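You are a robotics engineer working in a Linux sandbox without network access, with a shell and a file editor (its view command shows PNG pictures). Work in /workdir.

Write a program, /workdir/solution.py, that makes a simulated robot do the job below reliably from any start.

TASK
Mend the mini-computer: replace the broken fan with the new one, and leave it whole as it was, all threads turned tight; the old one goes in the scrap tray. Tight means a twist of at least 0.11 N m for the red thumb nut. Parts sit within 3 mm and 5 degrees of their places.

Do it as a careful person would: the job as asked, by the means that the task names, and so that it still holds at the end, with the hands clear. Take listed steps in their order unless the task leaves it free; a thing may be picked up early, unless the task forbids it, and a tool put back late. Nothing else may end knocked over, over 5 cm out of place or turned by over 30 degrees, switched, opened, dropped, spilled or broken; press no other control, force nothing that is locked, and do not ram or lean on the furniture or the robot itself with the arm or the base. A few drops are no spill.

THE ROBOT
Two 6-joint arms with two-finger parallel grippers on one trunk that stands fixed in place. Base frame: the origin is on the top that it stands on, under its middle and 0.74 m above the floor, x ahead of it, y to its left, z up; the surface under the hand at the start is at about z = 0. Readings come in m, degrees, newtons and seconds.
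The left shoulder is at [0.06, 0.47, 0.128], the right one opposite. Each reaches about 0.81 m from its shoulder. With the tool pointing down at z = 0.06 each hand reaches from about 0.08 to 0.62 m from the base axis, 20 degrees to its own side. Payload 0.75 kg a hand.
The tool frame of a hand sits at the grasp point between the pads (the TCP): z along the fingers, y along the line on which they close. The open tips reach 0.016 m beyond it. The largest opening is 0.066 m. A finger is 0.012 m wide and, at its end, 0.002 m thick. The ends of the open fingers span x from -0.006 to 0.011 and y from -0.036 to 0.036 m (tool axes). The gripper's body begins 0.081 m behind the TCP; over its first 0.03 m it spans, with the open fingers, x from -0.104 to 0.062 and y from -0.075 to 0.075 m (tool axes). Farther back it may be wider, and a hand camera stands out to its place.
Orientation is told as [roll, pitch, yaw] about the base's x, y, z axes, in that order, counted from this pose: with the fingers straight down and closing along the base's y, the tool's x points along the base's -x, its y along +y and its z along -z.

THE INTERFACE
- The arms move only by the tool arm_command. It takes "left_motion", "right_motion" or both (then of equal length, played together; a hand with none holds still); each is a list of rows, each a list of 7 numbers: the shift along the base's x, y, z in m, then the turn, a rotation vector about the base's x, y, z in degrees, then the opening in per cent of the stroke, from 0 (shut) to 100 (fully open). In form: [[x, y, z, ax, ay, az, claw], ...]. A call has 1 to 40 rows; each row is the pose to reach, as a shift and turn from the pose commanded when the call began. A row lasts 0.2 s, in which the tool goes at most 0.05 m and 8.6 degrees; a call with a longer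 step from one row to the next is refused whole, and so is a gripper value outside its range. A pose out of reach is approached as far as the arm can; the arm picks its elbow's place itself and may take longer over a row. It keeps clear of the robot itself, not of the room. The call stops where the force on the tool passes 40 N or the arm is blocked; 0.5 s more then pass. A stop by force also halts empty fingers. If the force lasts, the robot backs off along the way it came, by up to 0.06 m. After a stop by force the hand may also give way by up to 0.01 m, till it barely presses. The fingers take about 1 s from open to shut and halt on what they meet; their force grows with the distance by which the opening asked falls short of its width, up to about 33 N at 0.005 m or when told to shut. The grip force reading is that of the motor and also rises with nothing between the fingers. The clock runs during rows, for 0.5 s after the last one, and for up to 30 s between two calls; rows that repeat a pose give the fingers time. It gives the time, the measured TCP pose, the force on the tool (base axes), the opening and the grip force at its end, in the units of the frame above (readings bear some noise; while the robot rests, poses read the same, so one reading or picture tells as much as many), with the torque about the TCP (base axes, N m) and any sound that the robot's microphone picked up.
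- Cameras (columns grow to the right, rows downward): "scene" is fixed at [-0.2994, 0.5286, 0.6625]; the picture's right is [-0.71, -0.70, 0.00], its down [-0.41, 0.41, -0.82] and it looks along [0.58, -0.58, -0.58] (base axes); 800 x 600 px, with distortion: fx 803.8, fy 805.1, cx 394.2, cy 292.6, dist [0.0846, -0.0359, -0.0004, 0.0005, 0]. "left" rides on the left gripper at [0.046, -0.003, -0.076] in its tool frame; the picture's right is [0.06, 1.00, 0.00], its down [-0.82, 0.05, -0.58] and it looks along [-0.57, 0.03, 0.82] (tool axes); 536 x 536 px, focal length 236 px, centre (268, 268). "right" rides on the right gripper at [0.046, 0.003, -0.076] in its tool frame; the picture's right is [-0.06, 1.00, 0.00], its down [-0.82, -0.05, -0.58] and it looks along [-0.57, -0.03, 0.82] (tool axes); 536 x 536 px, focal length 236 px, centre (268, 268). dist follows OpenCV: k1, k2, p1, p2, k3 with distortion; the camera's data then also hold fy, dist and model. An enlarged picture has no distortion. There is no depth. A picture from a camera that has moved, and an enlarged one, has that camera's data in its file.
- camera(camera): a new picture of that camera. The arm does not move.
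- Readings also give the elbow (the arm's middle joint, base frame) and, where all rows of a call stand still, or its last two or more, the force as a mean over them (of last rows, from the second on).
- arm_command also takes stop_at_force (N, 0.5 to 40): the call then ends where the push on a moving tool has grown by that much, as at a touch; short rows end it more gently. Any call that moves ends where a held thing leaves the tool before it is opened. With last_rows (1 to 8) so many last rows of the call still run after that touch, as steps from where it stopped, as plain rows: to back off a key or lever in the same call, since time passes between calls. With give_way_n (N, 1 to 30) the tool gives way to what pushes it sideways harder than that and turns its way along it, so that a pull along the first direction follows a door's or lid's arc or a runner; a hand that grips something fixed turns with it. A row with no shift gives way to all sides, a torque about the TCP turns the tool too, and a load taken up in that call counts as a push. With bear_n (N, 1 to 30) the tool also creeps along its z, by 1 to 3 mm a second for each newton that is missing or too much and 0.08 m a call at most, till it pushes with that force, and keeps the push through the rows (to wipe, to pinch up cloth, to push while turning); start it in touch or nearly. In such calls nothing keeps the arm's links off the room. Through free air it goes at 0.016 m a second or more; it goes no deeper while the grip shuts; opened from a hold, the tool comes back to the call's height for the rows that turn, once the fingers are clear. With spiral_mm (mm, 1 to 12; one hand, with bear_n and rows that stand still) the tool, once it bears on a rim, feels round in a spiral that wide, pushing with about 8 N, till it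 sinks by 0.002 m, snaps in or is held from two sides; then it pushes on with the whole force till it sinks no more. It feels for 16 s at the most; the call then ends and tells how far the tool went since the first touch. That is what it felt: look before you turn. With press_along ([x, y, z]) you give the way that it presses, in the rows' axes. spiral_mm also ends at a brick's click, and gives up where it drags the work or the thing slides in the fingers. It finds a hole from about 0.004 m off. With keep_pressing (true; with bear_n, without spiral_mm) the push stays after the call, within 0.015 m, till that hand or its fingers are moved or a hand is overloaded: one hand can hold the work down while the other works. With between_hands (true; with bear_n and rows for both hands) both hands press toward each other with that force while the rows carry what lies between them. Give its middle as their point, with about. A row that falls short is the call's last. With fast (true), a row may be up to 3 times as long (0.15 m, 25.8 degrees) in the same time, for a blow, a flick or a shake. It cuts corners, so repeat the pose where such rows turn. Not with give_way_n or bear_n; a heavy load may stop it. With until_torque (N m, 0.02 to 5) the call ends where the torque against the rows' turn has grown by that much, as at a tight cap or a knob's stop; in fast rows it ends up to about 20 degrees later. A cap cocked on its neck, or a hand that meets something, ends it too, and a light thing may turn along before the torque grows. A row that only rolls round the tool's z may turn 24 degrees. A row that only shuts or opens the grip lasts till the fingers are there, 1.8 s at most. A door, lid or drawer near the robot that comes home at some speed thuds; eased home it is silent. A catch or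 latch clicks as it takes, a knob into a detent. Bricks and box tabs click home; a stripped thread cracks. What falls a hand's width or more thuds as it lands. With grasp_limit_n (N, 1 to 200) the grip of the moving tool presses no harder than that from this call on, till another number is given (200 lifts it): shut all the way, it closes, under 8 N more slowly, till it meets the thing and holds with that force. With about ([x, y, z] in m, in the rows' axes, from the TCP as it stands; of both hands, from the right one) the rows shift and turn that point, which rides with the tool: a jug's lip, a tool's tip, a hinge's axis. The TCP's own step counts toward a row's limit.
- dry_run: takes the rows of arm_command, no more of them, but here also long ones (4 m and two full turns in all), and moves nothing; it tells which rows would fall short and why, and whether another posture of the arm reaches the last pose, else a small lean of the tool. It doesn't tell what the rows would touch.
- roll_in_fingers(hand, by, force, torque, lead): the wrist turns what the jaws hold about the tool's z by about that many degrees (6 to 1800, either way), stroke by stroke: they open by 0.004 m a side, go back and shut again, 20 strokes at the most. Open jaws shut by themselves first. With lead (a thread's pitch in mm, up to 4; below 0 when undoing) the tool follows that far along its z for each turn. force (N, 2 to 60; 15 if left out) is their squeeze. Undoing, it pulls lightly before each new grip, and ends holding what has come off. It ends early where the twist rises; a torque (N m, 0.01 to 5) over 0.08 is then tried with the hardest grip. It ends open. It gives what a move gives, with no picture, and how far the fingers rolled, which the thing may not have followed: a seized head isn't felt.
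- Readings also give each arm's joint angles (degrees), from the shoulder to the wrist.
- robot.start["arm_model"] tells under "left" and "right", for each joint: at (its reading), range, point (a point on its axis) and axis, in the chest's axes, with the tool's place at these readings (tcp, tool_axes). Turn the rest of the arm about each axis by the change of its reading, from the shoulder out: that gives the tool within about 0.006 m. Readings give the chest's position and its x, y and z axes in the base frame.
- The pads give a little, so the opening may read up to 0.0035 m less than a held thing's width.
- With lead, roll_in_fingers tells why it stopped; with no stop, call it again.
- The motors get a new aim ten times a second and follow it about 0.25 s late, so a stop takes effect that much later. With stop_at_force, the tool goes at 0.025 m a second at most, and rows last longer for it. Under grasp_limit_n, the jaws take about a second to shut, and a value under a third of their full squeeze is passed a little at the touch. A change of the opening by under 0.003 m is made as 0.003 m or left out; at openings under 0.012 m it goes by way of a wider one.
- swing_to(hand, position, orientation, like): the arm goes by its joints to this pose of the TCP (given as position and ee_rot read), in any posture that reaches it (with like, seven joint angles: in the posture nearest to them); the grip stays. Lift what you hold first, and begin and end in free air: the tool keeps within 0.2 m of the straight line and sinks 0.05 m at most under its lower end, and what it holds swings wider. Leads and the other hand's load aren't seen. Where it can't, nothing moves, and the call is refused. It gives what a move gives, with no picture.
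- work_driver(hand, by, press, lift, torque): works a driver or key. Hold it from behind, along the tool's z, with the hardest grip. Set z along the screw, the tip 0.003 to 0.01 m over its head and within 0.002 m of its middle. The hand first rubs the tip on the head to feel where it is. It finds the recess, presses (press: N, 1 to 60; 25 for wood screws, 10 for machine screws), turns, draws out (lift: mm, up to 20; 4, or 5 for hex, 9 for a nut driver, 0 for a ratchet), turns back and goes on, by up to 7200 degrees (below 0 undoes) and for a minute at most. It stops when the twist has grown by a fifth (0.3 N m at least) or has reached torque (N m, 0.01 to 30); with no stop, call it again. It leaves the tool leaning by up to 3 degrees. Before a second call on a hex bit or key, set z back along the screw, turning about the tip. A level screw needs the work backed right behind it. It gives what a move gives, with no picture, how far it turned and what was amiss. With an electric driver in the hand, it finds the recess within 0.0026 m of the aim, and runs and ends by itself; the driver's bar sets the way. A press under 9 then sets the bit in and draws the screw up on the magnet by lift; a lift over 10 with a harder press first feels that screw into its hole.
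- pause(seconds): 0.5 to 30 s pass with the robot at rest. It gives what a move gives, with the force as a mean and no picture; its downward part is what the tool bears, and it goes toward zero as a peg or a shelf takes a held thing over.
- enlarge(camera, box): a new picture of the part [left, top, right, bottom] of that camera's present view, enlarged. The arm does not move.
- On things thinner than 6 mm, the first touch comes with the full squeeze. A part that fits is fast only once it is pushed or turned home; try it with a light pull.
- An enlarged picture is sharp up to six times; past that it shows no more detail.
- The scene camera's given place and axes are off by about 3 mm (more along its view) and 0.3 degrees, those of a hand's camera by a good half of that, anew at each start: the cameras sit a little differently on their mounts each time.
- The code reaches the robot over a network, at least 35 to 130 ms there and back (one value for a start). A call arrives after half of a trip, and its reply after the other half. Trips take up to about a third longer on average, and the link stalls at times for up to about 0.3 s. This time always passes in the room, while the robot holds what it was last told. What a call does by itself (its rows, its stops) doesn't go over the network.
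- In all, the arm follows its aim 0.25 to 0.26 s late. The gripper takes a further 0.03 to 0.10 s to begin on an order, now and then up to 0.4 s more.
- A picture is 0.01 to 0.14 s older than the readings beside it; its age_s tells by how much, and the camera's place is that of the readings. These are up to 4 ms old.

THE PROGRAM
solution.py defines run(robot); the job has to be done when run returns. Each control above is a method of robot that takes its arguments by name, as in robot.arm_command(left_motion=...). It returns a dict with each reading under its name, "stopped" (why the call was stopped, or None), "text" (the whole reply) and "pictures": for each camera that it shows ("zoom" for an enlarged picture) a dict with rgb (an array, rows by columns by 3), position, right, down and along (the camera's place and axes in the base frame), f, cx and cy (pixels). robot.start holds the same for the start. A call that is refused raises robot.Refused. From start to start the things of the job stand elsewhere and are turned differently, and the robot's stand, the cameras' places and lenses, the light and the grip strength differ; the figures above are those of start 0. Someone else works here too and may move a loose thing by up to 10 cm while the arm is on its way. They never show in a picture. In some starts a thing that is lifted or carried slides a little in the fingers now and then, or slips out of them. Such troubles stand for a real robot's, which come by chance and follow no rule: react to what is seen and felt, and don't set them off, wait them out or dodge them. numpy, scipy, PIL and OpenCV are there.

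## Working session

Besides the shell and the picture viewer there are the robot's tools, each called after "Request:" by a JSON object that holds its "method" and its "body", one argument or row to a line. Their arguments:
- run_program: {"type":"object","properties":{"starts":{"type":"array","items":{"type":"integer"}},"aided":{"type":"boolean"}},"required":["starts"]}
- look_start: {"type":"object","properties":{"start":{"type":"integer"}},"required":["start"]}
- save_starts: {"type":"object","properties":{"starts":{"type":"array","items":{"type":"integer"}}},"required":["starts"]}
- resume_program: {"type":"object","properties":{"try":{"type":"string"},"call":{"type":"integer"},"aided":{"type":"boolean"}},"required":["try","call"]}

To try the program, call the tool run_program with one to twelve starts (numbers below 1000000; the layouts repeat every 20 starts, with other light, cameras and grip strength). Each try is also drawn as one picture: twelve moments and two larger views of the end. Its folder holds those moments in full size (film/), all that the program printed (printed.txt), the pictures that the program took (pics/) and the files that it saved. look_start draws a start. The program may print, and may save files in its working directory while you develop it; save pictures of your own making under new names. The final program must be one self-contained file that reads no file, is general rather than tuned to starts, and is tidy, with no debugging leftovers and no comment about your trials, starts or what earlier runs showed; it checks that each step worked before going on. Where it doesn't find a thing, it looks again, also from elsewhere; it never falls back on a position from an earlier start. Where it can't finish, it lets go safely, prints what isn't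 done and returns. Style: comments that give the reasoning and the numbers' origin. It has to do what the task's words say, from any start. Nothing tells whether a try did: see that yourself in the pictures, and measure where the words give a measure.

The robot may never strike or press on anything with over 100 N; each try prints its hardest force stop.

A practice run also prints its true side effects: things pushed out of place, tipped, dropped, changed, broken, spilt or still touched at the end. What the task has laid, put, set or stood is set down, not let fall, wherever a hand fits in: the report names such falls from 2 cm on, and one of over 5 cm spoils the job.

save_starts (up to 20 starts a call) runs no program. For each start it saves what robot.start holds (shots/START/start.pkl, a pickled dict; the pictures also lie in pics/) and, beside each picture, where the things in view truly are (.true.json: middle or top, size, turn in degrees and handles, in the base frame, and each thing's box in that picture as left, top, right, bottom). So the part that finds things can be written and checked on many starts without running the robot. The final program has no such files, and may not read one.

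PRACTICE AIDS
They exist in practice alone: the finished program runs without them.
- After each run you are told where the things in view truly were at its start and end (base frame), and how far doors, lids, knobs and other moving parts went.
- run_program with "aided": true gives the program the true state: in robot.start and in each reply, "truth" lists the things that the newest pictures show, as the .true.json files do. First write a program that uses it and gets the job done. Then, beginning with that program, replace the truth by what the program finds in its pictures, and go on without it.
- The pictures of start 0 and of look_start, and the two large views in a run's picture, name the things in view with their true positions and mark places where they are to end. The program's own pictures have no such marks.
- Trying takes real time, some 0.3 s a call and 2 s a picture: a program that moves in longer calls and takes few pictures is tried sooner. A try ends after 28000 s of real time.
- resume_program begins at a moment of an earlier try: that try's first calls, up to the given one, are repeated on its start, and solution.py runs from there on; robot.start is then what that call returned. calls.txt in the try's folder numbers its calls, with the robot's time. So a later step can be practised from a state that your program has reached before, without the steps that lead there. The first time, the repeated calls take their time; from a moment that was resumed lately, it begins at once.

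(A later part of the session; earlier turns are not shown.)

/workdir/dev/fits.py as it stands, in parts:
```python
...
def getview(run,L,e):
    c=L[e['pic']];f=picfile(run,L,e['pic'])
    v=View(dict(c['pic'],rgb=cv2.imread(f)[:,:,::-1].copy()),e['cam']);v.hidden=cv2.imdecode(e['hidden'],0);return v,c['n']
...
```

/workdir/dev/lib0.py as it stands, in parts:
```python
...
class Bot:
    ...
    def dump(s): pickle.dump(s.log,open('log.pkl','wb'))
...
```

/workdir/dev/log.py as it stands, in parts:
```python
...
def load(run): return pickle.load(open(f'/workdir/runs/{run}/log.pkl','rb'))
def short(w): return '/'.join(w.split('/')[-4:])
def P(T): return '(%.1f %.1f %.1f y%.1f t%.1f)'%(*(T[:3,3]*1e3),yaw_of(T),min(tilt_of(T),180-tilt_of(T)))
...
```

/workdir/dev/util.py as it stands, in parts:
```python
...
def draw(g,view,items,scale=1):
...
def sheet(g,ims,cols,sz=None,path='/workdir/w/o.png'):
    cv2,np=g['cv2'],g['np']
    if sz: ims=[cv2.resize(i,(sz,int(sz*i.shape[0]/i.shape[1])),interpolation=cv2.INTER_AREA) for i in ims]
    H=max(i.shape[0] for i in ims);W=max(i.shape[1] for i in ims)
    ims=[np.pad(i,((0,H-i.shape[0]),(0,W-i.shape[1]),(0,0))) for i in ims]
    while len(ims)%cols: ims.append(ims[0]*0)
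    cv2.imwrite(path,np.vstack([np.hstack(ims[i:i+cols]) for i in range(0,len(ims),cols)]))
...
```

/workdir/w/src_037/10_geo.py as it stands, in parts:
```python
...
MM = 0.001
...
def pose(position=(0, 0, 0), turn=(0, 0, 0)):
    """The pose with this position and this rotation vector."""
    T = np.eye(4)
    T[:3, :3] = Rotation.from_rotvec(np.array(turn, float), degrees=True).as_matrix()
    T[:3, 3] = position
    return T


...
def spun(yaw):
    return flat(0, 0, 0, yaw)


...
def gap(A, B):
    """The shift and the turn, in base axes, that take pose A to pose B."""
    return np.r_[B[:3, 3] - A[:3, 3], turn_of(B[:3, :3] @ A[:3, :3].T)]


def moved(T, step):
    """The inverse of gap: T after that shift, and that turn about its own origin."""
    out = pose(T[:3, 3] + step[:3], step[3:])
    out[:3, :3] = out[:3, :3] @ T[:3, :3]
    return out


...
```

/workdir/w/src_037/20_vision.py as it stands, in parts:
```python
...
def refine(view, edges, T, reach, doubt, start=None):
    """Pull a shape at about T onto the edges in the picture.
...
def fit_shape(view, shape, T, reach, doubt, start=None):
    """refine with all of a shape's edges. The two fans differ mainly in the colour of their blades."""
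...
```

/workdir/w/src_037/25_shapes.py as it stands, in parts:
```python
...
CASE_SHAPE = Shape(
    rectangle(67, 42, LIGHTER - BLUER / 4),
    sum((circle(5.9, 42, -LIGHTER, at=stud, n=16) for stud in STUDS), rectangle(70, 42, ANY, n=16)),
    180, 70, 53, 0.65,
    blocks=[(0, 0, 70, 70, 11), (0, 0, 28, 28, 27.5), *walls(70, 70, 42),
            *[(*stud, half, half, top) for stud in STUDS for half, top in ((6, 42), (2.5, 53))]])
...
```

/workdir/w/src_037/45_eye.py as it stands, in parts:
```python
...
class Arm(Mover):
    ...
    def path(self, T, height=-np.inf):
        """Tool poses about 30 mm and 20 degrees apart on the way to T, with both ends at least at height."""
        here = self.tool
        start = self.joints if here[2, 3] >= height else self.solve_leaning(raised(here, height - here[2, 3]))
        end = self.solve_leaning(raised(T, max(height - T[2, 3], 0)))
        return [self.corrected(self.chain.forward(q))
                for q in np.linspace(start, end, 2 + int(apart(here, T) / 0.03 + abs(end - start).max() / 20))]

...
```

```bash
cd /workdir; cat src/25_shapes.py; cat dev/log.py dev/hook.py
```

```text
# ---------------------------------------------------------------- the shapes (mm)

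# The largest opening, and how far the finger tips reach beyond the TCP.
STROKE, TIPS = 66 * MM, 16 * MM


def finger_edges(width):
    """The outline of both fingers as their own camera sees them, in tool axes."""
    near_tip, far_tip = np.array([8.55, -0.09, 16.2]), np.array([-1.5, 0.07, 15.5])
    back, front = np.array([12.55, -12.6, -6.75]), np.array([-17.1, -4.33, -26.75])
    point, out, along = [], [], []
    for side in np.array([[1, 1, 1], [1, -1, 1]]):
        for a, b, o, t in ((near_tip, back, (1, 0, 1), np.linspace(0.06, 0.8, 20)),
                           (near_tip, far_tip, (0, 1, 0.3), np.linspace(0.2, 0.8, 8)),
                           (far_tip, front, (0, 1, 0), np.linspace(0.05, 0.95, 30))):
            point += list(((a + t[:, None] * (b - a)) * MM - [0, width / 2, 0]) * side)
            out += [o * side] * len(t)
            along += [(b - a) * side / norm(b - a)] * len(t)
    return Edges(point, out, LIGHTER, along=along)


def finger_bodies(width):
    """Corner points of two convex bodies that cover the fingers in their own camera's picture."""
    corners = np.array([[8.6, 0, 16.2], [-1.5, 0, 15.5], [14, -12.6, -6.8], [14, -80, -6.8],
                        [-25, -6.5, -48], [-25, -80, -48]]) * MM - [0, width / 2, 0]
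    return [corners, corners * [1, -1, 1]]


def finger_points(width):
    """Points on the fingers, in tool axes. They are wedges that end 2 mm thick."""
    return np.array([(x, side * (width / 2 / MM + y), 16 - back)
                     for back in (0, 4, 8, 12, 17, 23, 30, 38, 48, 60) for side in (-1, 1)
                     for x in (-3 - 0.37 * back, 3, 10) for y in (0, 2 + 0.5 * back)]) * MM


# Points on the gripper's body, on its camera and on the wrist, in tool axes.
HAND_POINTS = np.array(
    [(x, y, z) for x in (-104, -65, -20, 20, 62) for y in (-70, -25, 25, 70) for z in (-81, -111)]
    + [(70, y, -70) for y in (-25, 25)]
    + [(x, y, z) for x in (-45, 45) for y in (-45, 45) for z in (-160, -220)]) * MM


class Shape:
    """What a thing looks like. Its origin is the middle of its underside.

    outline is searched for, detail only helps the last fit, and core is what is round of it.
    period (degrees) is the turn after which it looks the same, 0 if it is round. half and height
    give a box round it, and blocks, as (x, y, half length, half width, top), a closer model. sure
    is the match from which a fit needs no second thought; under least it is taken for chance.
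    A striped patch is searched for by its outline, with the gaps closed, or the fit would lock on
    to the wrong stripe. rests are the ways it can lie, if there are only a few."""

    def __init__(self, outline, detail, period, half, height, sure,
                 core=None, rests=None, blocks=None, striped=None, red=False, blue=None):
        self.outline = outline + striped if striped else outline
        self.edges = outline + detail if detail else outline
        self.core, self.rests = core or striped or outline, rests
        self.period, self.sure, self.least, self.red, self.blue = period, sure, 0.85 * sure, red, blue
        self.stripes = 4.5 * MM if striped else 0
        self.blocks = np.array(blocks or [(0, 0, *np.broadcast_to(half, 2), height)]) * MM
        self.top = self.blocks[:, 4].max()
        corners = np.array([[1, 1], [1, -1], [-1, -1], [-1, 1]]) * half
        if not period:
            corners = circle(half, 0, ANY, n=12).point[:, :2] / MM
        self.radius = norm(corners[0]) * MM
        self.body = np.array([[*c, z] for c in corners for z in (0, height)]) * MM
        self.cloud = np.mgrid[-1:1:4j, -1:1:4j, 0:1:2j].reshape(3, -1).T * self.body.max(0)
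        self.grain = np.clip(self.radius / 14, 2 * MM, 4 * MM)


def walls(x, y, top):
    """The blocks of four walls, 3 mm thick, with these outer half sizes."""
    return [block for side in (-1, 1) for block in
            ((side * (x - 1.5), 0, 1.5, y, top), (0, side * (y - 1.5), x, 1.5, top))]


def grille():
    """The lid's eleven bright bars, 1.8 mm wide and 4.5 mm apart, in a ring of 25 mm radius."""
    point, out = [], []
    for x in np.arange(-5, 6) * 4.5:
        half = np.sqrt(25 ** 2 - x ** 2)
        for side in (-1, 1):
            point += [(x + side * 0.9, y * half, 16.8) for y in (-0.6, 0.6)]
            point += [(x, side * half, 17)]
            out += [(side, 0, 0)] * 2 + [(x / 25, side * half / 25, 0)]
    return Edges(np.array(point) * MM, out, -LIGHTER)


def screw_holes(z, tone, n):
    first, *others = (circle(1.5, z, tone, at=(x, y), n=n) for x in (-20.25, 20.25) for y in (-20.25, 20.25))
    return sum(others, first)


def struts():
    """The cross under a fan, 2.1 mm wide."""
    ways = [spun(yaw) for yaw in (0, 90, 180, 270)]
    point = [apply(way, (x, side * 1.05, 0)) for way in ways for x in (4, 7.5, 14, 20) for side in (-1, 1)]
    return Edges(np.array(point) * MM, [way[:3, 1] for way in ways for _ in range(8)], ANY)


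def on_side(step):
    return [spun(way) @ pose(turn=(90, 0, 0)) for way in range(0, 360, step)]


def fan_shapes(label_tone, blue):
    """A fan as it lies level, at any slant and on its edge; and as it looks from afar, where its
    holes don't show. It is known by its hub and its screw holes, whatever it lies on."""
    label, hub = circle(8.05, 11.6, label_tone, n=32), circle(10.1, 1, -LIGHTER, n=24)
    near = Shape(rectangle(25, 12, ANY, corner=5, n=8) + label + screw_holes(12, LIGHTER, 8),
                 circle(23.3, 12, ANY, n=32), 90, 25, 12, 0.64, blue=blue)
    far = Shape(rectangle(25, 12, LIGHTER, drop=12, corner=5, n=16) + label,
                circle(23.3, 12, ANY, n=24), 90, 25, 12, 0.6, blue=blue)
    top, under = (screw_holes(z, ANY, 4) + circle(23.3, z, ANY, n=24) + rectangle(25, z, ANY, corner=5, n=4)
                  + rectangle(25, z, ANY, drop=2 * z - 12, corner=4, n=8) for z in (12, 0))
    fallen = Shape(Aspects([label + top, hub + under + struts()]), None, 90, 25, 12, 0.72,
                   core=Aspects([label if blue else label + circle(10.1, 11.6, -LIGHTER, n=24), hub]), blue=blue)
    on_edge = Shape(Aspects([rectangle(25, z, LIGHTER, drop=2 * z - 12, corner=4, n=10) for z in (12, 0)]),
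                    Aspects([label, hub[::2] + struts()[::2]]), 90, 25, 12, 0.7, rests=on_side(10))
    return [near, fallen, on_edge], far


def silhouette(rings, angle):
    """The outline of a red, convex body through these rings (radius, z), as seen from its x side
    at this angle to its axis, and a test of which points it covers."""
    frame = pose(turn=(0, angle, 0))[:3, :3]
    points = np.vstack([circle(*ring, ANY).point for ring in rings]) @ frame
    hull = points[cv2.convexHull(np.float32(points[:, :2] / MM), returnPoints=False).ravel()]
    loop = np.vstack([hull, hull[:1]])
    way = np.r_[0, np.cumsum(norm(np.diff(loop[:, :2], axis=0), axis=1))]
    point = np.array([np.interp(np.linspace(0, way[-1], 46, endpoint=False), way, c) for c in loop.T]).T
    along = (np.roll(point, -1, 0) - np.roll(point, 1, 0)) * [1, 1, 0] / MM

    def covers(others):
        return (((others @ frame)[:, None] - point) * np.cross(along, UP)).sum(-1).max(1) < 0

    return Edges(point @ frame.T, np.cross(along, UP) @ frame.T, -WARMER, along=along @ frame.T), covers


def fallen_nut_shapes():
    """A nut that stands upright, upside down, and that lies on its side. Its knurled, chamfered body
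    sits on a collar. Seen along the axis, its wall mirrors the ground and isn't red."""
    outlines, holes = [], []
    for angle in range(5, 180, 10):
        body, in_body = silhouette([(8, 3), (9.3, 4.3), (9.3, 12.7), (8, 14)], angle)
        collar, in_collar = silhouette([(6.2, 0), (6.2, 4)], angle)
        outline = body[~in_collar(body.point)] + collar[~in_body(collar.point)]
        if abs(angle - 90) > 70:
            outline = circle(9.15, 13.1 if angle < 90 else 4, -WARMER, n=44)
        outlines.append(outline)
        holes.append(circle(2.75, 14 * (angle < 90), LIGHTER - WARMER / 3,
                            n=int(24 * np.cos(np.radians(angle)) ** 2)))
    return [Shape(Aspects(outlines, True), Aspects(holes, True), 0, 9, 14, 0.7, rests=rests, red=True)
            for rests in ([np.eye(4)], [UPSIDE_DOWN], on_side(20))]


STUDS = [(58, 58), (-58, -58)]
# A nut rises by this much, in turns of 0.8 mm, before it is off its thread.
THREAD, PITCH = 5 * MM, 0.8 * MM
# As the light falls, either a stud's shaft is bright, or its flat tip glints and the shaft hardly shows.
STUD_SHAFT = circle(2.5, 7.2, -LIGHTER, drop=7.2, n=24)
STUD_SHAPES = [Shape(STUD_SHAFT, None, 0, 2.5, 8, 0.8),
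               Shape(STUD_SHAFT + circle(1.65, 8, -LIGHTER, n=16), None, 0, 2.5, 8, 0.58)]
NUT_SHAPE = Shape(circle(8.75, 13.1, -REDDER, n=44) + circle(2.78, 14, WARMER, n=24), circle(8.2, 14, ANY, n=16),
                  0, 9, 14, 0.6)
FALLEN_NUT_SHAPES = fallen_nut_shapes()
CASE_SHAPE = Shape(
    rectangle(67, 42, LIGHTER - BLUER / 4),
    sum((circle(5.9, 42, -LIGHTER, at=stud, n=16) for stud in STUDS), rectangle(70, 42, ANY, n=16)),
    180, 70, 53, 0.65,
    blocks=[(0, 0, 70, 70, 11), (0, 0, 28, 28, 27.5), *walls(70, 70, 42),
            *[(*stud, half, half, top) for stud in STUDS for half, top in ((6, 42), (2.5, 53))]])
LID_EDGES = rectangle(70, 3, LIGHTER - BLUER / 2, drop=3)
LID_SHAPE = Shape(LID_EDGES, grille(), 180, 70, 3, 0.8, striped=circle(24.5, 17, -LIGHTER, n=64),
                  blocks=[(0, 0, 70, 70, 3), (0, 0, 25, 25, 17)])
DUCT_FOOT, DUCT_BORE = rectangle(27.5, 5.5, ANY, drop=5.5, n=16), circle(20.9, 16.8, LIGHTER, n=32)
DUCT_RING, DUCT_MOUTH = circle(23.6, 16.8, -LIGHTER, n=24), circle(20.9, 4.2, LIGHTER, n=40)
DUCT_SHAPE = Shape(DUCT_FOOT + DUCT_BORE, DUCT_RING, 90, 27.5, 17, 0.62)
FALLEN_DUCT_SHAPE = Shape(
    Aspects([DUCT_SHAPE.edges, rectangle(27.5, 0, ANY, drop=-5.5, n=16) + DUCT_MOUTH]), None,
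    90, 27.5, 17, 0.7, core=Aspects([DUCT_BORE, DUCT_MOUTH]))
# From afar only the nuts tell which of the lid's diagonals is which.
SHUT_SHAPE = Shape(sum((circle(8.6, 16.2, -REDDER, drop=13.2, at=stud, n=24) for stud in STUDS),
                       LID_EDGES), None, 180, 70, 3, 0.75)
NEW_FAN_SHAPES, FAR_NEW_FAN_SHAPE = fan_shapes(LIGHTER + BLUER / 2, True)
OLD_FAN_SHAPES, FAR_OLD_FAN_SHAPE = fan_shapes(-LIGHTER, False)
# What stays within this box is in the tray, though it may lean on a wall.
TRAY_FLOOR, TRAY_SPACE = 4 * MM, np.array([57, 50, 40]) * MM
TRAY_SHAPE = Shape(rectangle((54.5, 47), 26, -REDDER, drop=21.5, corner=12), None,
                   180, (55, 47.5), 26, 0.8, blocks=[(0, 0, 55, 47.5, 4), *walls(55, 47.5, 26)])
"""log.py run [from [to]] [-v]: prints a run's log"""
import sys;sys.path.insert(0,'/workdir/dev')
from util import *
load_src(globals(),'25');G=globals()
def load(run): return pickle.load(open(f'/workdir/runs/{run}/log.pkl','rb'))
def short(w): return '/'.join(w.split('/')[-4:])
def P(T): return '(%.1f %.1f %.1f y%.1f t%.1f)'%(*(T[:3,3]*1e3),yaw_of(T),min(tilt_of(T),180-tilt_of(T)))
if __name__=='__main__':
    a=[x for x in sys.argv[1:] if x[0]!='-'];L=load(a[0]);lo=int(a[1]) if len(a)>1 else 0;hi=int(a[2]) if len(a)>2 else 10**6;n=0;last=None
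    brief='-b' in sys.argv;fits='-f' in sys.argv
    for i,e in enumerate(L):
        if e['kind']=='call': n=e['n']
        if not lo<=n<=hi: continue
        if e['kind']=='call':
            top=e['where'].split('/')[0];r=e['r']
            if brief or fits:
                w='/'.join(e['where'].split('/')[:2])
                if brief and w!=last and not w.startswith(('unscrew/turn','unscrew/centre','screw_on/turn','screw_on/centre')): print(n,'t%.0f'%r.get('time_s',0),w)
                last=w
                if r.get('stopped') and 'until_torque' not in e['args']: print(n,'STOP',r['stopped'])
                continue
            if e['control'] in('camera','enlarge'): continue
            h=e['args'].get('hand') or ('left' if 'left_motion' in e['args'] else 'right');T=readpose(G,r,h);rows=e['args'].get(h+'_motion')
            print(n,'t%.0f'%r['time_s'],short(e['where'])[-34:],h[0],len(rows) if rows else e['control'],P(T@FINGERS_DOWN),'F',np.round(r[h+'_ft_force']).astype(int).tolist(),'Tz %.2f'%r[h+'_torque'][2],'w%.1f'%(r[h+'_grip_width']*1e3),r['stopped'] or '',r.get('heard') or '',e['text'] if '-v' in sys.argv else '')
        elif e['kind']=='fit' and not brief:
            d=gap(e['guess'],e['pose']);print('  ',n,'fit#%d'%i,short(e['where'])[-26:],e['shape'][:-6],P(e['pose']),'d',np.round(d*[1e3,1e3,1e3,1,1,1],1).tolist(),'m%.2f s%.2f'%(e['match'],e['shown']))
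        elif e['kind']=='note': print('  ',n,'NOTE',short(e['where']),e['text'])
        elif e['kind'] in('mishap','refused'): print('  ',n,e['kind'].upper(),e['where'],e['why'][:200])
# ---- development hook (not part of the program)
import pickle,time,sys,traceback
np.set_printoptions(precision=2,suppress=True,linewidth=200)
NEW_FAN_SHAPE,FALLEN_NEW_FAN_SHAPE,EDGE_NEW_FAN_SHAPE=NEW_FAN_SHAPES
OLD_FAN_SHAPE,FALLEN_OLD_FAN_SHAPE,EDGE_OLD_FAN_SHAPE=OLD_FAN_SHAPES
STANDING_NUT_SHAPE,FLIPPED_NUT_SHAPE,LYING_NUT_SHAPE=FALLEN_NUT_SHAPES
SHAFT_SHAPE,TIP_SHAPE=STUD_SHAPES
LOG=[];_call=Link.call;_locate=locate;_run=run;_T0=time.time();_state=dict(n=0)
def _where():
    f=sys._getframe(2);n=[]
    while f and f.f_code.co_name!='run':
        if f.f_code.co_name not in('<lambda>','send','drive','go','call','<listcomp>','_w'): n.append(f.f_code.co_name)
        f=f.f_back
    return '/'.join(n[::-1])
def _c(self,control,**k):
    _state['link']=self;_state['n']+=1
    try: r=_call(self,control,**k)
    except Exception as e:
        LOG.append(dict(kind='refused',control=control,args=k,where=_where(),why=str(e)));raise
    e=dict(kind='call',n=_state['n'],control=control,args=k,where=_where(),real=time.time()-_T0,r={a:b for a,b in r.items() if a not in('pictures','text','truth')},truth=r.get('truth'),
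        text=[l for l in r.get('text','').split('\n') if not l.startswith(('left','right','chest','time','truth'))])
    if 'job' in _state: e['arms']={a.side:dict(command=a.command.copy(),lag=a.lag.copy(),error=a.error.value.copy(),grip=a.grip.copy(),load=a.load and a.load.name) for a in _state['job'].arms}
    for p in r.get('pictures',{}).values():
        p['id']=len(LOG);e['pic']={a:b for a,b in p.items() if a!='rgb'}
    LOG.append(e);return r
Link.call=_c
def locate(view,shape,guess,doubt):
    t=time.time();f=_locate(view,shape,guess,doubt)
    if 'support' in _where(): return f
    LOG.append(dict(kind='fit',where=_where(),pic=view.data.get('id'),cam=view.pose.copy(),hidden=cv2.imencode('.png',view.hidden)[1],shape=[k for k,v in globals().items() if v is shape][0],guess=guess.copy(),doubt=np.array(doubt),pose=f.pose.copy(),match=f.match,shown=f.shown,spread=f.spread,t=time.time()-t))
    return f
_la=locate_askew
def locate_askew(view,shape,point,radius):
    t=time.time();n=len(LOG);f=_la(view,shape,point,radius);del LOG[n:]
    C=_state['job'].case.pose if _where().endswith('hunt') else np.eye(4);point=apply(C,point)
    LOG.append(dict(kind='fit',askew=(point,radius),where=_where()+'/ASKEW',pic=view.data.get('id'),cam=C@view.pose,hidden=cv2.imencode('.png',view.hidden)[1],shape=[k for k,v in globals().items() if v is shape][0],guess=pose(point),doubt=None,pose=C@f.pose,match=f.match,shown=f.shown,spread=f.spread,t=time.time()-t))
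    return f
_su=support
def support(views,shape,T):
    r=_su(views,shape,T);LOG.append(dict(kind='note',where=_where(),text='support %s tilt %.0f %s'%([k for k,v in globals().items() if v is shape][0],tilt_of(r[1]),r[0])));return r
_ch=Handling.choose
def _c2(self,part,goals_of,square):
    t=time.time();r=_ch(self,part,goals_of,square);LOG.append(dict(kind='note',where=_where(),text='choose %s sq%d -> %.2f %s (%.1f s)'%(part.name,square,r[0],r[1] and r[1].side,time.time()-t)));return r
Handling.choose=_c2
_drive=Mover.drive
def _w(self,q,*a,**k):
    q0,lag=self.joints,self.lag.copy();r=_drive(self,q,*a,**k)
    LOG.append(dict(kind='drive',side=self.side,where=_where(),q0=q0,q=q,q1=self.joints,lag=lag,T0=self.chain.forward(q0),T=self.chain.forward(q),T1=self.read,free=k.get('free',True)));return r
Mover.drive=_w
_init=Repair.__init__
def _i(self,robot): _init(self,robot);_state['job']=self;LOG.append(dict(kind='init',mount={a.side:a.mount for a in self.arms},start={k:v for k,v in robot.start.items() if k!='pictures'}))
Repair.__init__=_i
_mi=Mishap.__init__
def _m(self,*a): _mi(self,*a);LOG.append(dict(kind='mishap',why=str(a),where=_where()))
Mishap.__init__=_m
_sv=Sight.survey
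def _s(self): _sv(self);LOG.append(dict(kind='map',bare=np.packbits(self.bare),strange=np.packbits(self.strange>0),poses={t.name+str(i):t.pose.copy() for i,t in enumerate(self.things)}))
Sight.survey=_s
def run(robot):
    try: _run(robot)
    finally:
        pickle.dump(LOG,open('log.pkl','wb'));print('real %.0f s, fits %.0f s'%(time.time()-_T0,sum(e['t'] for e in LOG if e['kind']=='fit')))
```

```bash
cd /workdir; export OMP_NUM_THREADS=1 OPENBLAS_NUM_THREADS=1; ls runs | cut -d_ -f1 | uniq -c | tail -14; cat > w/casestat.py <<'E'
import sys;sys.path.insert(0,'/workdir/dev')
from log import *
import os
rows=[]
for run in sorted(os.listdir('runs')):
    if int(run[:3])<26 or not os.path.exists(f'runs/{run}/log.pkl'): continue
    L=load(run);ms=[];big=[]
    for i,e in enumerate(L):
        if e['kind']=='fit' and e['shape']=='CASE_SHAPE' and e['doubt'] is not None and e['doubt'][0]<0.004 and e['where'].endswith('aim/look'):
            d=gap(e['guess'],e['pose']);ms.append(e['match'])
            if norm(d[:2])>0.0035: big.append((i,round(norm(d[:2])*1e3,1),round(e['match'],2),round(e['shown'],2)))
    if ms: rows.append((min(ms),run,np.round(np.median(ms),2),len(ms),big))
for r in sorted(rows)[:30]: print('%.2f'%r[0],*r[1:])
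print(len(rows))
print([ (r[1],r[4]) for r in sorted(rows)[30:] if r[4]])
E
python3 w/casestat.py
```

```text
      3 024
     12 025
      4 026
     12 027
     12 028
     12 029
     12 030
     12 031
     12 032
      2 033
      3 034
      3 035
      4 036
     12 037
0.47 037_start379 0.63 7 [(819, np.float64(7.4), np.float64(0.5), np.float64(0.58)), (915, np.float64(5.5), np.float64(0.47), np.float64(0.41))]
0.57 031_start351 0.76 3 []
0.58 029_start304 0.82 3 []
0.61 027_start204 0.75 3 []
0.66 037_start375 0.72 4 []
0.67 037_start373 0.69 3 []
0.68 027_start211 0.7 3 []
0.68 028_start219 0.83 3 []
0.68 030_start318 0.8 3 []
0.70 028_start211 0.72 5 []
0.70 037_start374 0.82 3 []
0.70 028_start213 0.78 3 []
0.70 028_start208 0.81 3 []
0.70 031_start346 0.75 4 []
0.71 029_start306 0.73 5 []
0.71 029_start312 0.75 4 []
0.71 030_start319 0.81 3 []
0.71 027_start207 0.86 3 []
0.72 030_start331 0.78 3 []
0.72 032_start364 0.73 3 []
0.72 037_start377 0.77 4 []
0.72 030_start310 0.76 3 [(930, np.float64(9.3), np.float64(0.83), np.float64(0.41))]
0.72 037_start387 0.75 9 []
0.73 027_start202 0.8 4 []
0.73 029_start302 0.76 3 []
0.74 028_start214 0.79 3 []
0.74 031_start349 0.81 3 []
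0.74 031_start350 0.75 3 []
0.75 031_start341 0.77 3 []
0.75 032_start366 0.77 4 []
72
[]
```

```bash
cd /workdir; export OMP_NUM_THREADS=1 OPENBLAS_NUM_THREADS=1; cat > /tmp/t1.py <<'E'
import sys;sys.path.insert(0,'/workdir/dev')
from fits import *
run='037_start379';L=load(run);ims=[]
for i in (819,915,1012,1038,960,874):
    e=L[i];v,n=getview(run,L,e)
    f=fit_shape(v,CASE_SHAPE,e['guess'],0.6*MM,e['doubt'])
    print(i,np.round(gap(e['guess'],f.pose)*[1e3,1e3,1e3,1,1,1],1),f.match,f.shown,e['match'],e['shown'],e['doubt'])
    if i in (819,1012,960,874):
        im=draw(G,v,[(CASE_SHAPE.edges,f.pose if i==819 else e['pose'])],2);ims.append(cv2.resize(im,(760,760),interpolation=cv2.INTER_AREA))
sheet(G,ims,2)
E
python3 /tmp/t1.py
```

```text
819 [-0.3  0.1 -0.3  0.1  0.1  0.2] 0.6629213483146067 0.41203703703703703 0.504 0.5787037037037037 [0.   0.   0.   0.33 0.33 2.6 ]
915 [ 0.8 -0.   0.6  0.2 -0.4  0.3] 0.4148936170212766 0.4351851851851852 0.47191011235955055 0.41203703703703703 [0.   0.   0.   0.34 0.34 2.6 ]
1012 [0.5 0.  0.3 0.3 0.3 0.3] 0.5588235294117647 0.4722222222222222 0.5784313725490197 0.4722222222222222 [0.   0.   0.   0.33 0.33 2.6 ]
1038 [ 0.1 -0.1 -0.   0.1 -0.1  0.1] 0.47560975609756095 0.37962962962962965 0.6097560975609756 0.37962962962962965 [0.   0.   0.   0.31 0.31 2.6 ]
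960 [ 0.1  1.   0.2 -0.1  0.1  0.4] 0.1746031746031746 0.875 0.6580310880829016 0.8935185185185185 [0.01 0.01 0.   0.39 0.39 4.4 ]
874 [ 1.6  0.7 -0.1  0.1  0.2  0.6] 0.24736842105263157 0.8796296296296297 0.6363636363636364 0.9166666666666666 [0.01 0.01 0.   0.38 0.38 4.4 ]
```

View /workdir/w/o.png

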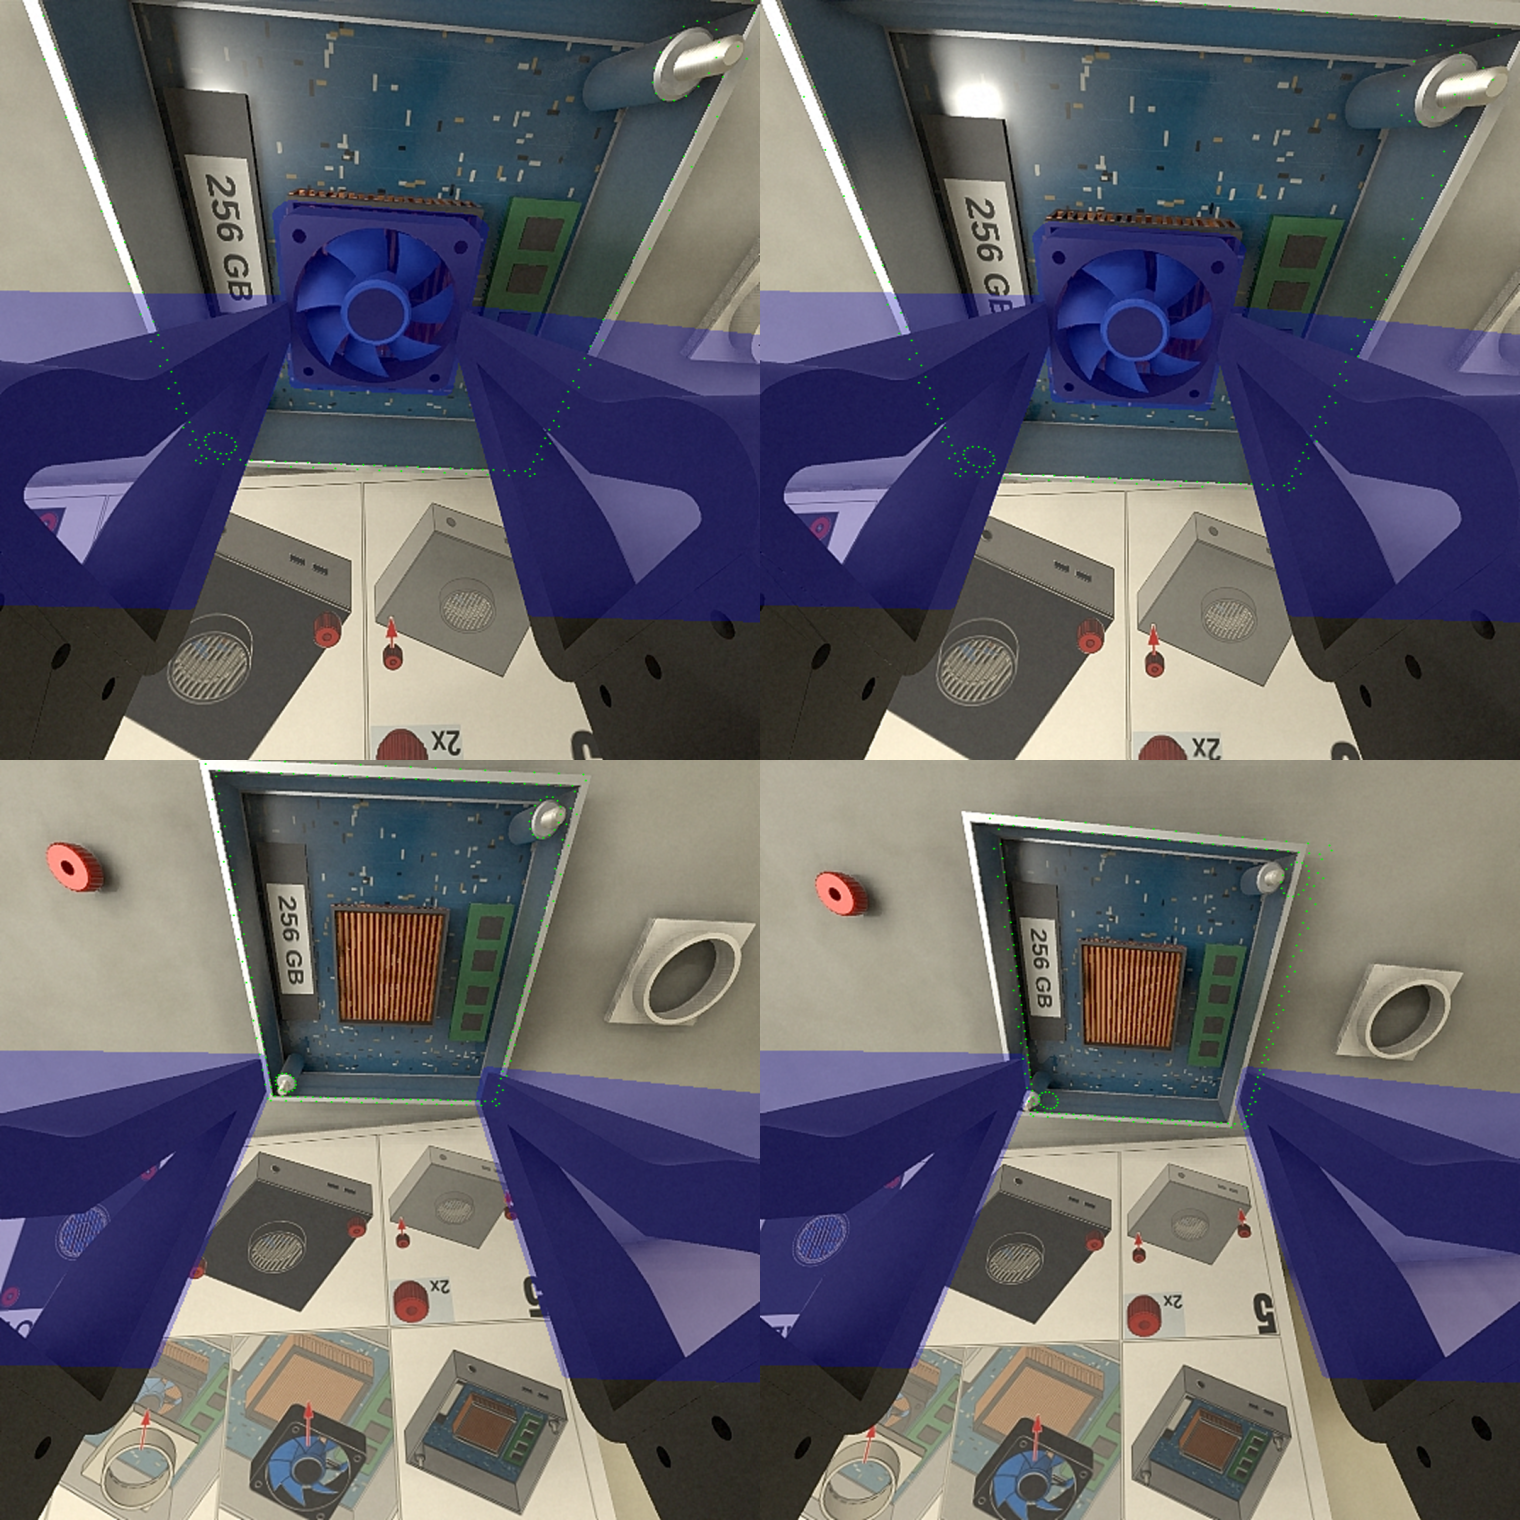

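```bash
cd /workdir; export OMP_NUM_THREADS=1 OPENBLAS_NUM_THREADS=1; cat > /tmp/t2.py <<'E'
import sys;sys.path.insert(0,'/workdir/dev')
from fits import *
run='037_start379';L=load(run);ims=[]
for i,e in enumerate(L):
    if e['kind']=='fit' and e['shape']=='CASE_SHAPE' and e['shown']>0.1 and e['doubt'][0]<0.02:
        v,n=getview(run,L,e)
        fs=[fit_shape(v,CASE_SHAPE,pose((x*MM,y*MM,0))@e['guess']@spun(a),1.5*MM,e['doubt']) for x in range(-9,10,3) for y in range(-9,10,3) for a in (0,)] if e['match']<0.75 else []
        s='%d n%d %s m%.2f s%.2f'%(i,n,short(e['where']),e['match'],e['shown'])
        if fs:
            f=max(fs,key=lambda f:f.match*min(f.shown,0.3));s+=' best m%.2f s%.2f %s'%(f.match,f.shown,np.round(gap(e['pose'],f.pose)*[1e3,1e3,1e3,1,1,1],1))
        print(s,flush=True)
E
python3 /tmp/t2.py; grep -n "def doubt" -A22 src/45_eye.py; grep -n "def level_by" -A30 src/45_eye.py
```

```text
568 n352 grip/approach/overlook/look m0.95 s0.89
572 n354 take/grip/approach/look m0.76 s0.68
586 n361 put_aside/take/lift/<genexpr> m0.76 s0.55
587 n361 put_aside/take/lift/<genexpr> m0.48 s0.51 best m0.52 s0.35 [-12.1  14.1   1.7   1.1  -1.3   0.5]
634 n385 grip/approach/overlook/look m0.95 s0.89
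638 n387 take/grip/approach/look m0.76 s0.58
664 n400 put_aside/take/lift/<genexpr> m0.79 s0.53
665 n400 put_aside/take/lift/<genexpr> m0.37 s0.51 best m0.38 s0.34 [-11.7 -12.    6.1   0.4   0.6   0.5]
711 n423 grip/approach/look/level m0.37 s1.00 best m0.20 s1.00 [-35.9  27.4  14.1   5.7   1.8  10. ]
718 n426 grip/approach/look/level m0.12 s1.00 best m0.11 s1.00 [12.3  8.1 -0.7  1.  -0.3 11.4]
775 n454 fit/fetch/overlook/look m0.95 s0.85
814 n473 fit/enter/look m0.87 s0.59
819 n475 fit/enter/aim/look m0.50 s0.58 best m0.66 s0.41 [-7.7  0.8 -0.1  0.1  0.1 -0.1]
874 n503 fit/fetch/overlook/look m0.64 s0.92 best m0.94 s0.88 [ -1.5 -10.7   0.1  -0.    0.1  -0. ]
910 n520 fit/enter/look m0.72 s0.67 best m0.69 s0.67 [ 0.1  0.2 -0.2  0.  -0.2 -0. ]
915 n522 fit/enter/aim/look m0.47 s0.41 best m0.47 s0.51 [ 2.6 -0.4 -1.  -0.4  1.  -0.2]
960 n544 fit/fetch/overlook/look m0.66 s0.89 best m0.53 s0.86 [-0.1 -1.7 -0.4 -0.1 -0.4  0. ]
995 n561 fit/enter/look m0.69 s0.67 best m0.71 s0.67 [ 0.3  3.2  0.1  0.1  0.2 -0. ]
1012 n569 fit/enter/aim/look m0.58 s0.47 best m0.56 s0.47 [-0. -0.  0.  0.  0. -0.]
1038 n581 fit/enter/height_over_seat/look m0.61 s0.38 best m0.48 s0.38 [ 0.5 -0.9 -0.8 -0.3 -0.4 -0.6]
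1056 n589 fit/enter/aim/look m0.63 s0.49 best m0.55 s0.41 [-1.7  0.9  0.6  0.2 -1.   1.3]
1068 n594 fit/enter/height_over_seat/look m0.73 s0.35 best m0.63 s0.38 [ 1.5 -1.4 -1.5  0.  -0.4  0.3]
1073 n596 fit/enter/aim/look m0.71 s0.49 best m0.62 s0.46 [-0.5  0.1  0.2  0.  -0.2  0.1]
1088 n603 fit/enter/height_over_seat/look m0.68 s0.38 best m0.66 s0.36 [-0.6  0.2  0.2  0.  -0.3  0.2]
1099 n609 fit/look m0.79 s0.65
1106 n612 fit/fetch/overlook/look m0.91 s0.90
1115 n617 grip/approach/look/level m0.87 s1.00
1145 n632 fit/enter/look m0.82 s0.51
1150 n634 fit/enter/aim/look m0.79 s0.46
1175 n646 fit/enter/height_over_seat/look m0.79 s0.36
1182 n650 fit/look m0.82 s0.66
1189 n653 fit/fetch/overlook/look m0.96 s0.87
1224 n671 fit/enter/aim/look m0.84 s0.17
1233 n675 fit/enter/aim/look m0.78 s0.23
185:    def doubt(self, T, shift, turn):
186-        """The doubt in a thing at T as this hand sees it. The error changes by about 1 mm and
187-        0.3 degrees for each 50 mm that the hand has gone since it was measured."""
188-        way = self.error.way_to(self.read)
189-        tilt = np.hypot(self.error.tilt_doubt, 6 * way)
190-        height = norm([self.error.height_doubt, 0.02 * way, np.radians(tilt) * apart(T, self.read)])
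191-        return np.array([shift, shift, height, tilt, tilt, turn])
192-
193-    def level_by(self, view, fit, height, tilt=True):
194-        """Correct the arm's error and the view so that the fitted thing lies at its height and,
195-        with tilt, level. Gives the thing's pose."""
196-        tool, spread = view.pose @ inv(self.mount), np.sqrt(np.diag(fit.spread))
197-        step = np.r_[0, 0, 0, np.degrees(np.cross(fit.pose[:3, 2], UP)) * tilt]
198-        step[2] = height - (moved(tool, step) @ inv(tool) @ fit.pose)[2, 3]
199-        view.pose = moved(tool, step) @ self.mount
200-        tilt_doubt = max(*spread[3:5], 0.3) if tilt else self.doubt(tool, 0, 0)[3]
201-        height_doubt = max(spread[2], 0.5 * MM, np.radians(tilt_doubt) * apart(tool, fit.pose))
202-        value = self.error.value + step @ self.error_axes(tool)
203-        self.error = ArmError(tool, value, height_doubt, tilt_doubt)
204-        self.errors = [e for e in self.errors if e.way_to(tool) > 0.04] + [self.error]
205-        return levelled(moved(tool, step) @ inv(tool) @ fit.pose, height)
193:    def level_by(self, view, fit, height, tilt=True):
194-        """Correct the arm's error and the view so that the fitted thing lies at its height and,
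195-        with tilt, level. Gives the thing's pose."""
196-        tool, spread = view.pose @ inv(self.mount), np.sqrt(np.diag(fit.spread))
197-        step = np.r_[0, 0, 0, np.degrees(np.cross(fit.pose[:3, 2], UP)) * tilt]
198-        step[2] = height - (moved(tool, step) @ inv(tool) @ fit.pose)[2, 3]
199-        view.pose = moved(tool, step) @ self.mount
200-        tilt_doubt = max(*spread[3:5], 0.3) if tilt else self.doubt(tool, 0, 0)[3]
201-        height_doubt = max(spread[2], 0.5 * MM, np.radians(tilt_doubt) * apart(tool, fit.pose))
202-        value = self.error.value + step @ self.error_axes(tool)
203-        self.error = ArmError(tool, value, height_doubt, tilt_doubt)
204-        self.errors = [e for e in self.errors if e.way_to(tool) > 0.04] + [self.error]
205-        return levelled(moved(tool, step) @ inv(tool) @ fit.pose, height)
```

```bash
cd /workdir; export OMP_NUM_THREADS=1 OPENBLAS_NUM_THREADS=1; cat > /tmp/t3.py <<'E'
import sys;sys.path.insert(0,'/workdir/dev')
from fits import *
run='037_start379';L=load(run);ims=[]
rng=np.random.default_rng(0)
for i in (775,814,819,874,910,915,960,995,1012,1038,1056,1068,1073,1099,1106):
    e=L[i];v,n=getview(run,L,e);D=np.array([4*MM]*3+[2,2,3])
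    fs=[]
    for k in range(60):
        T=moved(e['pose'],rng.normal(size=6)*D*[1,1,.7,.5,.5,.5])
        r=refine(v,CASE_SHAPE.outline,T,3*MM,D);fs.append(fit_shape(v,CASE_SHAPE,r.pose,0.6*MM,D,T))
    f=max(fs,key=lambda f:f.match*min(f.shown,0.3))
    print('%d n%d %s m%.2f s%.2f'%(i,n,short(e['where']),e['match'],e['shown']),' best m%.2f s%.2f %s'%(f.match,f.shown,np.round(gap(e['pose'],f.pose)*[1e3,1e3,1e3,1,1,1],1)),P(f.pose),np.round(e['doubt']*[1e3,1e3,1e3,1,1,1],1),flush=True)
E
python3 /tmp/t3.py
```

```text
775 n454 fit/fetch/overlook/look m0.95 s0.85  best m0.95 s0.85 [ 0.  -0.  -0.  -0.1 -0.  -0. ] (433.1 243.4 -0.9 y81.8 t0.2) [8.  8.  0.6 0.3 0.3 4.4]
814 n473 fit/enter/look m0.87 s0.59  best m0.87 s0.59 [ 0.   0.   0.   0.1 -0.  -0. ] (433.7 244.4 0.8 y82.7 t0.3) [6.  6.  0.8 0.4 0.4 3.8]
819 n475 fit/enter/aim/look m0.50 s0.58  best m0.66 s0.41 [-8.2  1.   0.1  0.4 -0.2  0.1] (432.7 244.4 -0.0 y83.1 t0.4) [2.  2.  0.7 0.3 0.3 2.6]
874 n503 fit/fetch/overlook/look m0.64 s0.92  best m0.65 s0.90 [ 0.4 -4.8 -1.6 -0.4 -2.1 -0. ] (434.8 249.7 -1.5 y81.8 t2.1) [8.  8.  0.9 0.4 0.4 4.4]
910 n520 fit/enter/look m0.72 s0.67  best m0.78 s0.66 [-0.9 -0.8  1.3  0.6  1.5 -0. ] (430.0 247.2 -0.6 y83.0 t2.2) [6.  6.  0.9 0.4 0.4 3.8]
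915 n522 fit/enter/aim/look m0.47 s0.41  best m0.68 s0.35 [-5.   3.7  3.8  2.6 -1.4  3. ] (426.9 245.6 4.3 y86.7 t3.4) [2.  2.  0.7 0.3 0.3 2.6]
960 n544 fit/fetch/overlook/look m0.66 s0.89  best m0.92 s0.89 [-1.1 -0.3  1.6  0.3  2.6  0.1] (425.5 245.2 4.2 y82.0 t2.9) [8.  8.  1.  0.4 0.4 4.4]
995 n561 fit/enter/look m0.69 s0.67  best m0.78 s0.67 [-0.7  1.9  1.9  0.5  2.1 -0. ] (430.2 245.4 1.0 y82.9 t2.7) [6.  6.  0.9 0.4 0.4 3.8]
1012 n569 fit/enter/aim/look m0.58 s0.47  best m0.72 s0.46 [-0.3  1.8  1.5  0.2  1.9  0. ] (431.8 245.0 1.8 y83.2 t2.2) [2.  2.  0.7 0.3 0.3 2.6]
1038 n581 fit/enter/height_over_seat/look m0.61 s0.38  best m0.74 s0.33 [-2.9  1.7  1.8  1.1 -1.1  1.2] (429.0 245.4 2.6 y85.1 t1.7) [2.  2.  0.6 0.3 0.3 2.6]
1056 n589 fit/enter/aim/look m0.63 s0.49  best m0.70 s0.46 [-0.7  1.5  1.3  0.   1.1 -0.1] (432.0 244.7 0.4 y83.2 t1.6) [2.  2.  0.5 0.3 0.3 2.6]
1068 n594 fit/enter/height_over_seat/look m0.73 s0.35  best m0.71 s0.36 [ 0.4 -0.1 -0.1 -0.1  0.3 -0.1] (432.4 244.6 1.3 y83.3 t0.9) [2.  2.  0.6 0.3 0.3 2.6]
1073 n596 fit/enter/aim/look m0.71 s0.49  best m0.68 s0.49 [-0.   0.  -0.  -0.1  0.1  0. ] (432.9 244.7 -0.6 y83.2 t0.6) [2.  2.  0.6 0.3 0.3 2.6]
1099 n609 fit/look m0.79 s0.65  best m0.75 s0.65 [ 0. -0. -0. -0. -0.  0.] (433.8 244.3 0.3 y82.9 t0.2) [2.  2.  0.7 0.3 0.3 2.6]
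1106 n612 fit/fetch/overlook/look m0.91 s0.90  best m0.91 s0.90 [ 0.  -0.   0.  -0.1 -0.  -0. ] (433.2 243.1 1.0 y81.8 t0.5) [8.  8.  1.1 0.4 0.4 4.4]
```

```bash
cd /workdir; export OMP_NUM_THREADS=1 OPENBLAS_NUM_THREADS=1; cat > w/casestat2.py <<'E'
import sys;sys.path.insert(0,'/workdir/dev')
from log import *
import os,collections
C=collections.defaultdict(list)
for run in sorted(os.listdir('runs')):
    if int(run[:3])<27 or not os.path.exists(f'runs/{run}/log.pkl'): continue
    L=load(run)
    for i,e in enumerate(L):
        if e['kind']=='fit' and e['shape'] in('CASE_SHAPE','LID_SHAPE','TRAY_SHAPE') and e['doubt'] is not None and e['shown']>0.25:
            w='/'.join(e['where'].split('/')[-2:])
            C[e['shape'],w,'far' if e['doubt'][0]>0.02 else 'near'].append((e['match'],run,i))
for k,v in sorted(C.items()):
    m=np.array([x[0] for x in v]);print(k,len(v),np.round(np.percentile(m,[0,1,5,25,50]),2))
pickle.dump(dict(C),open('w/casefits.pkl','wb'))
E
python3 w/casestat2.py
```

```text
('CASE_SHAPE', 'aim/look', 'far') 4 [0.46 0.47 0.51 0.71 0.8 ]
('CASE_SHAPE', 'aim/look', 'near') 223 [0.47 0.55 0.57 0.72 0.77]
('CASE_SHAPE', 'approach/look', 'near') 163 [0.7  0.7  0.72 0.76 0.79]
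('CASE_SHAPE', 'enter/look', 'near') 149 [0.67 0.7  0.8  0.83 0.87]
('CASE_SHAPE', 'fit/look', 'near') 141 [0.74 0.74 0.75 0.79 0.81]
('CASE_SHAPE', 'height_over_seat/look', 'far') 2 [0.44 0.44 0.46 0.52 0.6 ]
('CASE_SHAPE', 'height_over_seat/look', 'near') 157 [0.61 0.65 0.69 0.75 0.79]
('CASE_SHAPE', 'hunt/level', 'near') 400 [0.22 0.3  0.5  0.71 0.82]
('CASE_SHAPE', 'lift/<genexpr>', 'near') 310 [0.28 0.32 0.36 0.48 0.73]
('CASE_SHAPE', 'look/level', 'near') 215 [0.12 0.2  0.25 0.51 0.75]
('CASE_SHAPE', 'overlook/look', 'far') 5 [0.59 0.6  0.6  0.65 0.9 ]
('CASE_SHAPE', 'overlook/look', 'near') 438 [0.55 0.64 0.89 0.91 0.93]
('CASE_SHAPE', 'survey/find', 'far') 6 [0.4  0.41 0.47 0.67 0.74]
('LID_SHAPE', 'aim/look', 'far') 10 [0.26 0.27 0.28 0.35 0.56]
('LID_SHAPE', 'aim/look', 'near') 161 [0.73 0.73 0.78 0.92 0.99]
('LID_SHAPE', 'approach/look', 'far') 3 [1. 1. 1. 1. 1.]
('LID_SHAPE', 'approach/look', 'near') 283 [0.06 0.62 0.84 0.98 1.  ]
('LID_SHAPE', 'enter/look', 'far') 15 [0.25 0.25 0.27 0.3  0.36]
('LID_SHAPE', 'enter/look', 'near') 146 [0.27 0.33 0.71 0.89 0.99]
('LID_SHAPE', 'fit/check_seat', 'near') 71 [0.83 0.86 0.9  0.97 0.99]
('LID_SHAPE', 'give_up_on/look', 'near') 3 [0.88 0.88 0.89 0.93 0.98]
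('LID_SHAPE', 'height_over_seat/look', 'far') 6 [0.29 0.29 0.3  0.37 0.58]
('LID_SHAPE', 'height_over_seat/look', 'near') 144 [0.69 0.7  0.83 0.96 1.  ]
('LID_SHAPE', 'hunt/level', 'near') 162 [0.42 0.59 0.65 0.85 0.92]
('LID_SHAPE', 'lift/<genexpr>', 'near') 247 [0.27 0.29 0.4  0.73 0.87]
('LID_SHAPE', 'look/level', 'near') 37 [0.21 0.22 0.29 0.73 0.83]
('LID_SHAPE', 'overlook/look', 'far') 2 [0.85 0.85 0.85 0.85 0.86]
('LID_SHAPE', 'overlook/look', 'near') 558 [0.78 0.82 0.85 0.9  0.95]
('LID_SHAPE', 'set_down/look', 'far') 1 [0.99 0.99 0.99 0.99 0.99]
('LID_SHAPE', 'set_down/look', 'near') 78 [0.41 0.81 0.98 1.   1.  ]
('LID_SHAPE', 'slide_case/look', 'near') 17 [0.83 0.84 0.86 0.9  0.92]
('LID_SHAPE', 'survey/find', 'far') 8 [0.66 0.66 0.66 0.75 0.79]
('LID_SHAPE', 'view/inspect_load', 'near') 616 [0.08 0.39 0.71 0.77 0.81]
('TRAY_SHAPE', 'hunt/level', 'near') 122 [0.06 0.16 0.59 0.91 0.98]
('TRAY_SHAPE', 'look/level', 'near') 144 [0.01 0.09 0.16 0.68 0.94]
('TRAY_SHAPE', 'scrap/look', 'far') 3 [0.39 0.4  0.41 0.48 0.57]
('TRAY_SHAPE', 'scrap/look', 'near') 68 [0.56 0.65 0.88 1.   1.  ]
('TRAY_SHAPE', 'survey/find', 'far') 127 [0.   0.   0.08 0.28 0.99]
```

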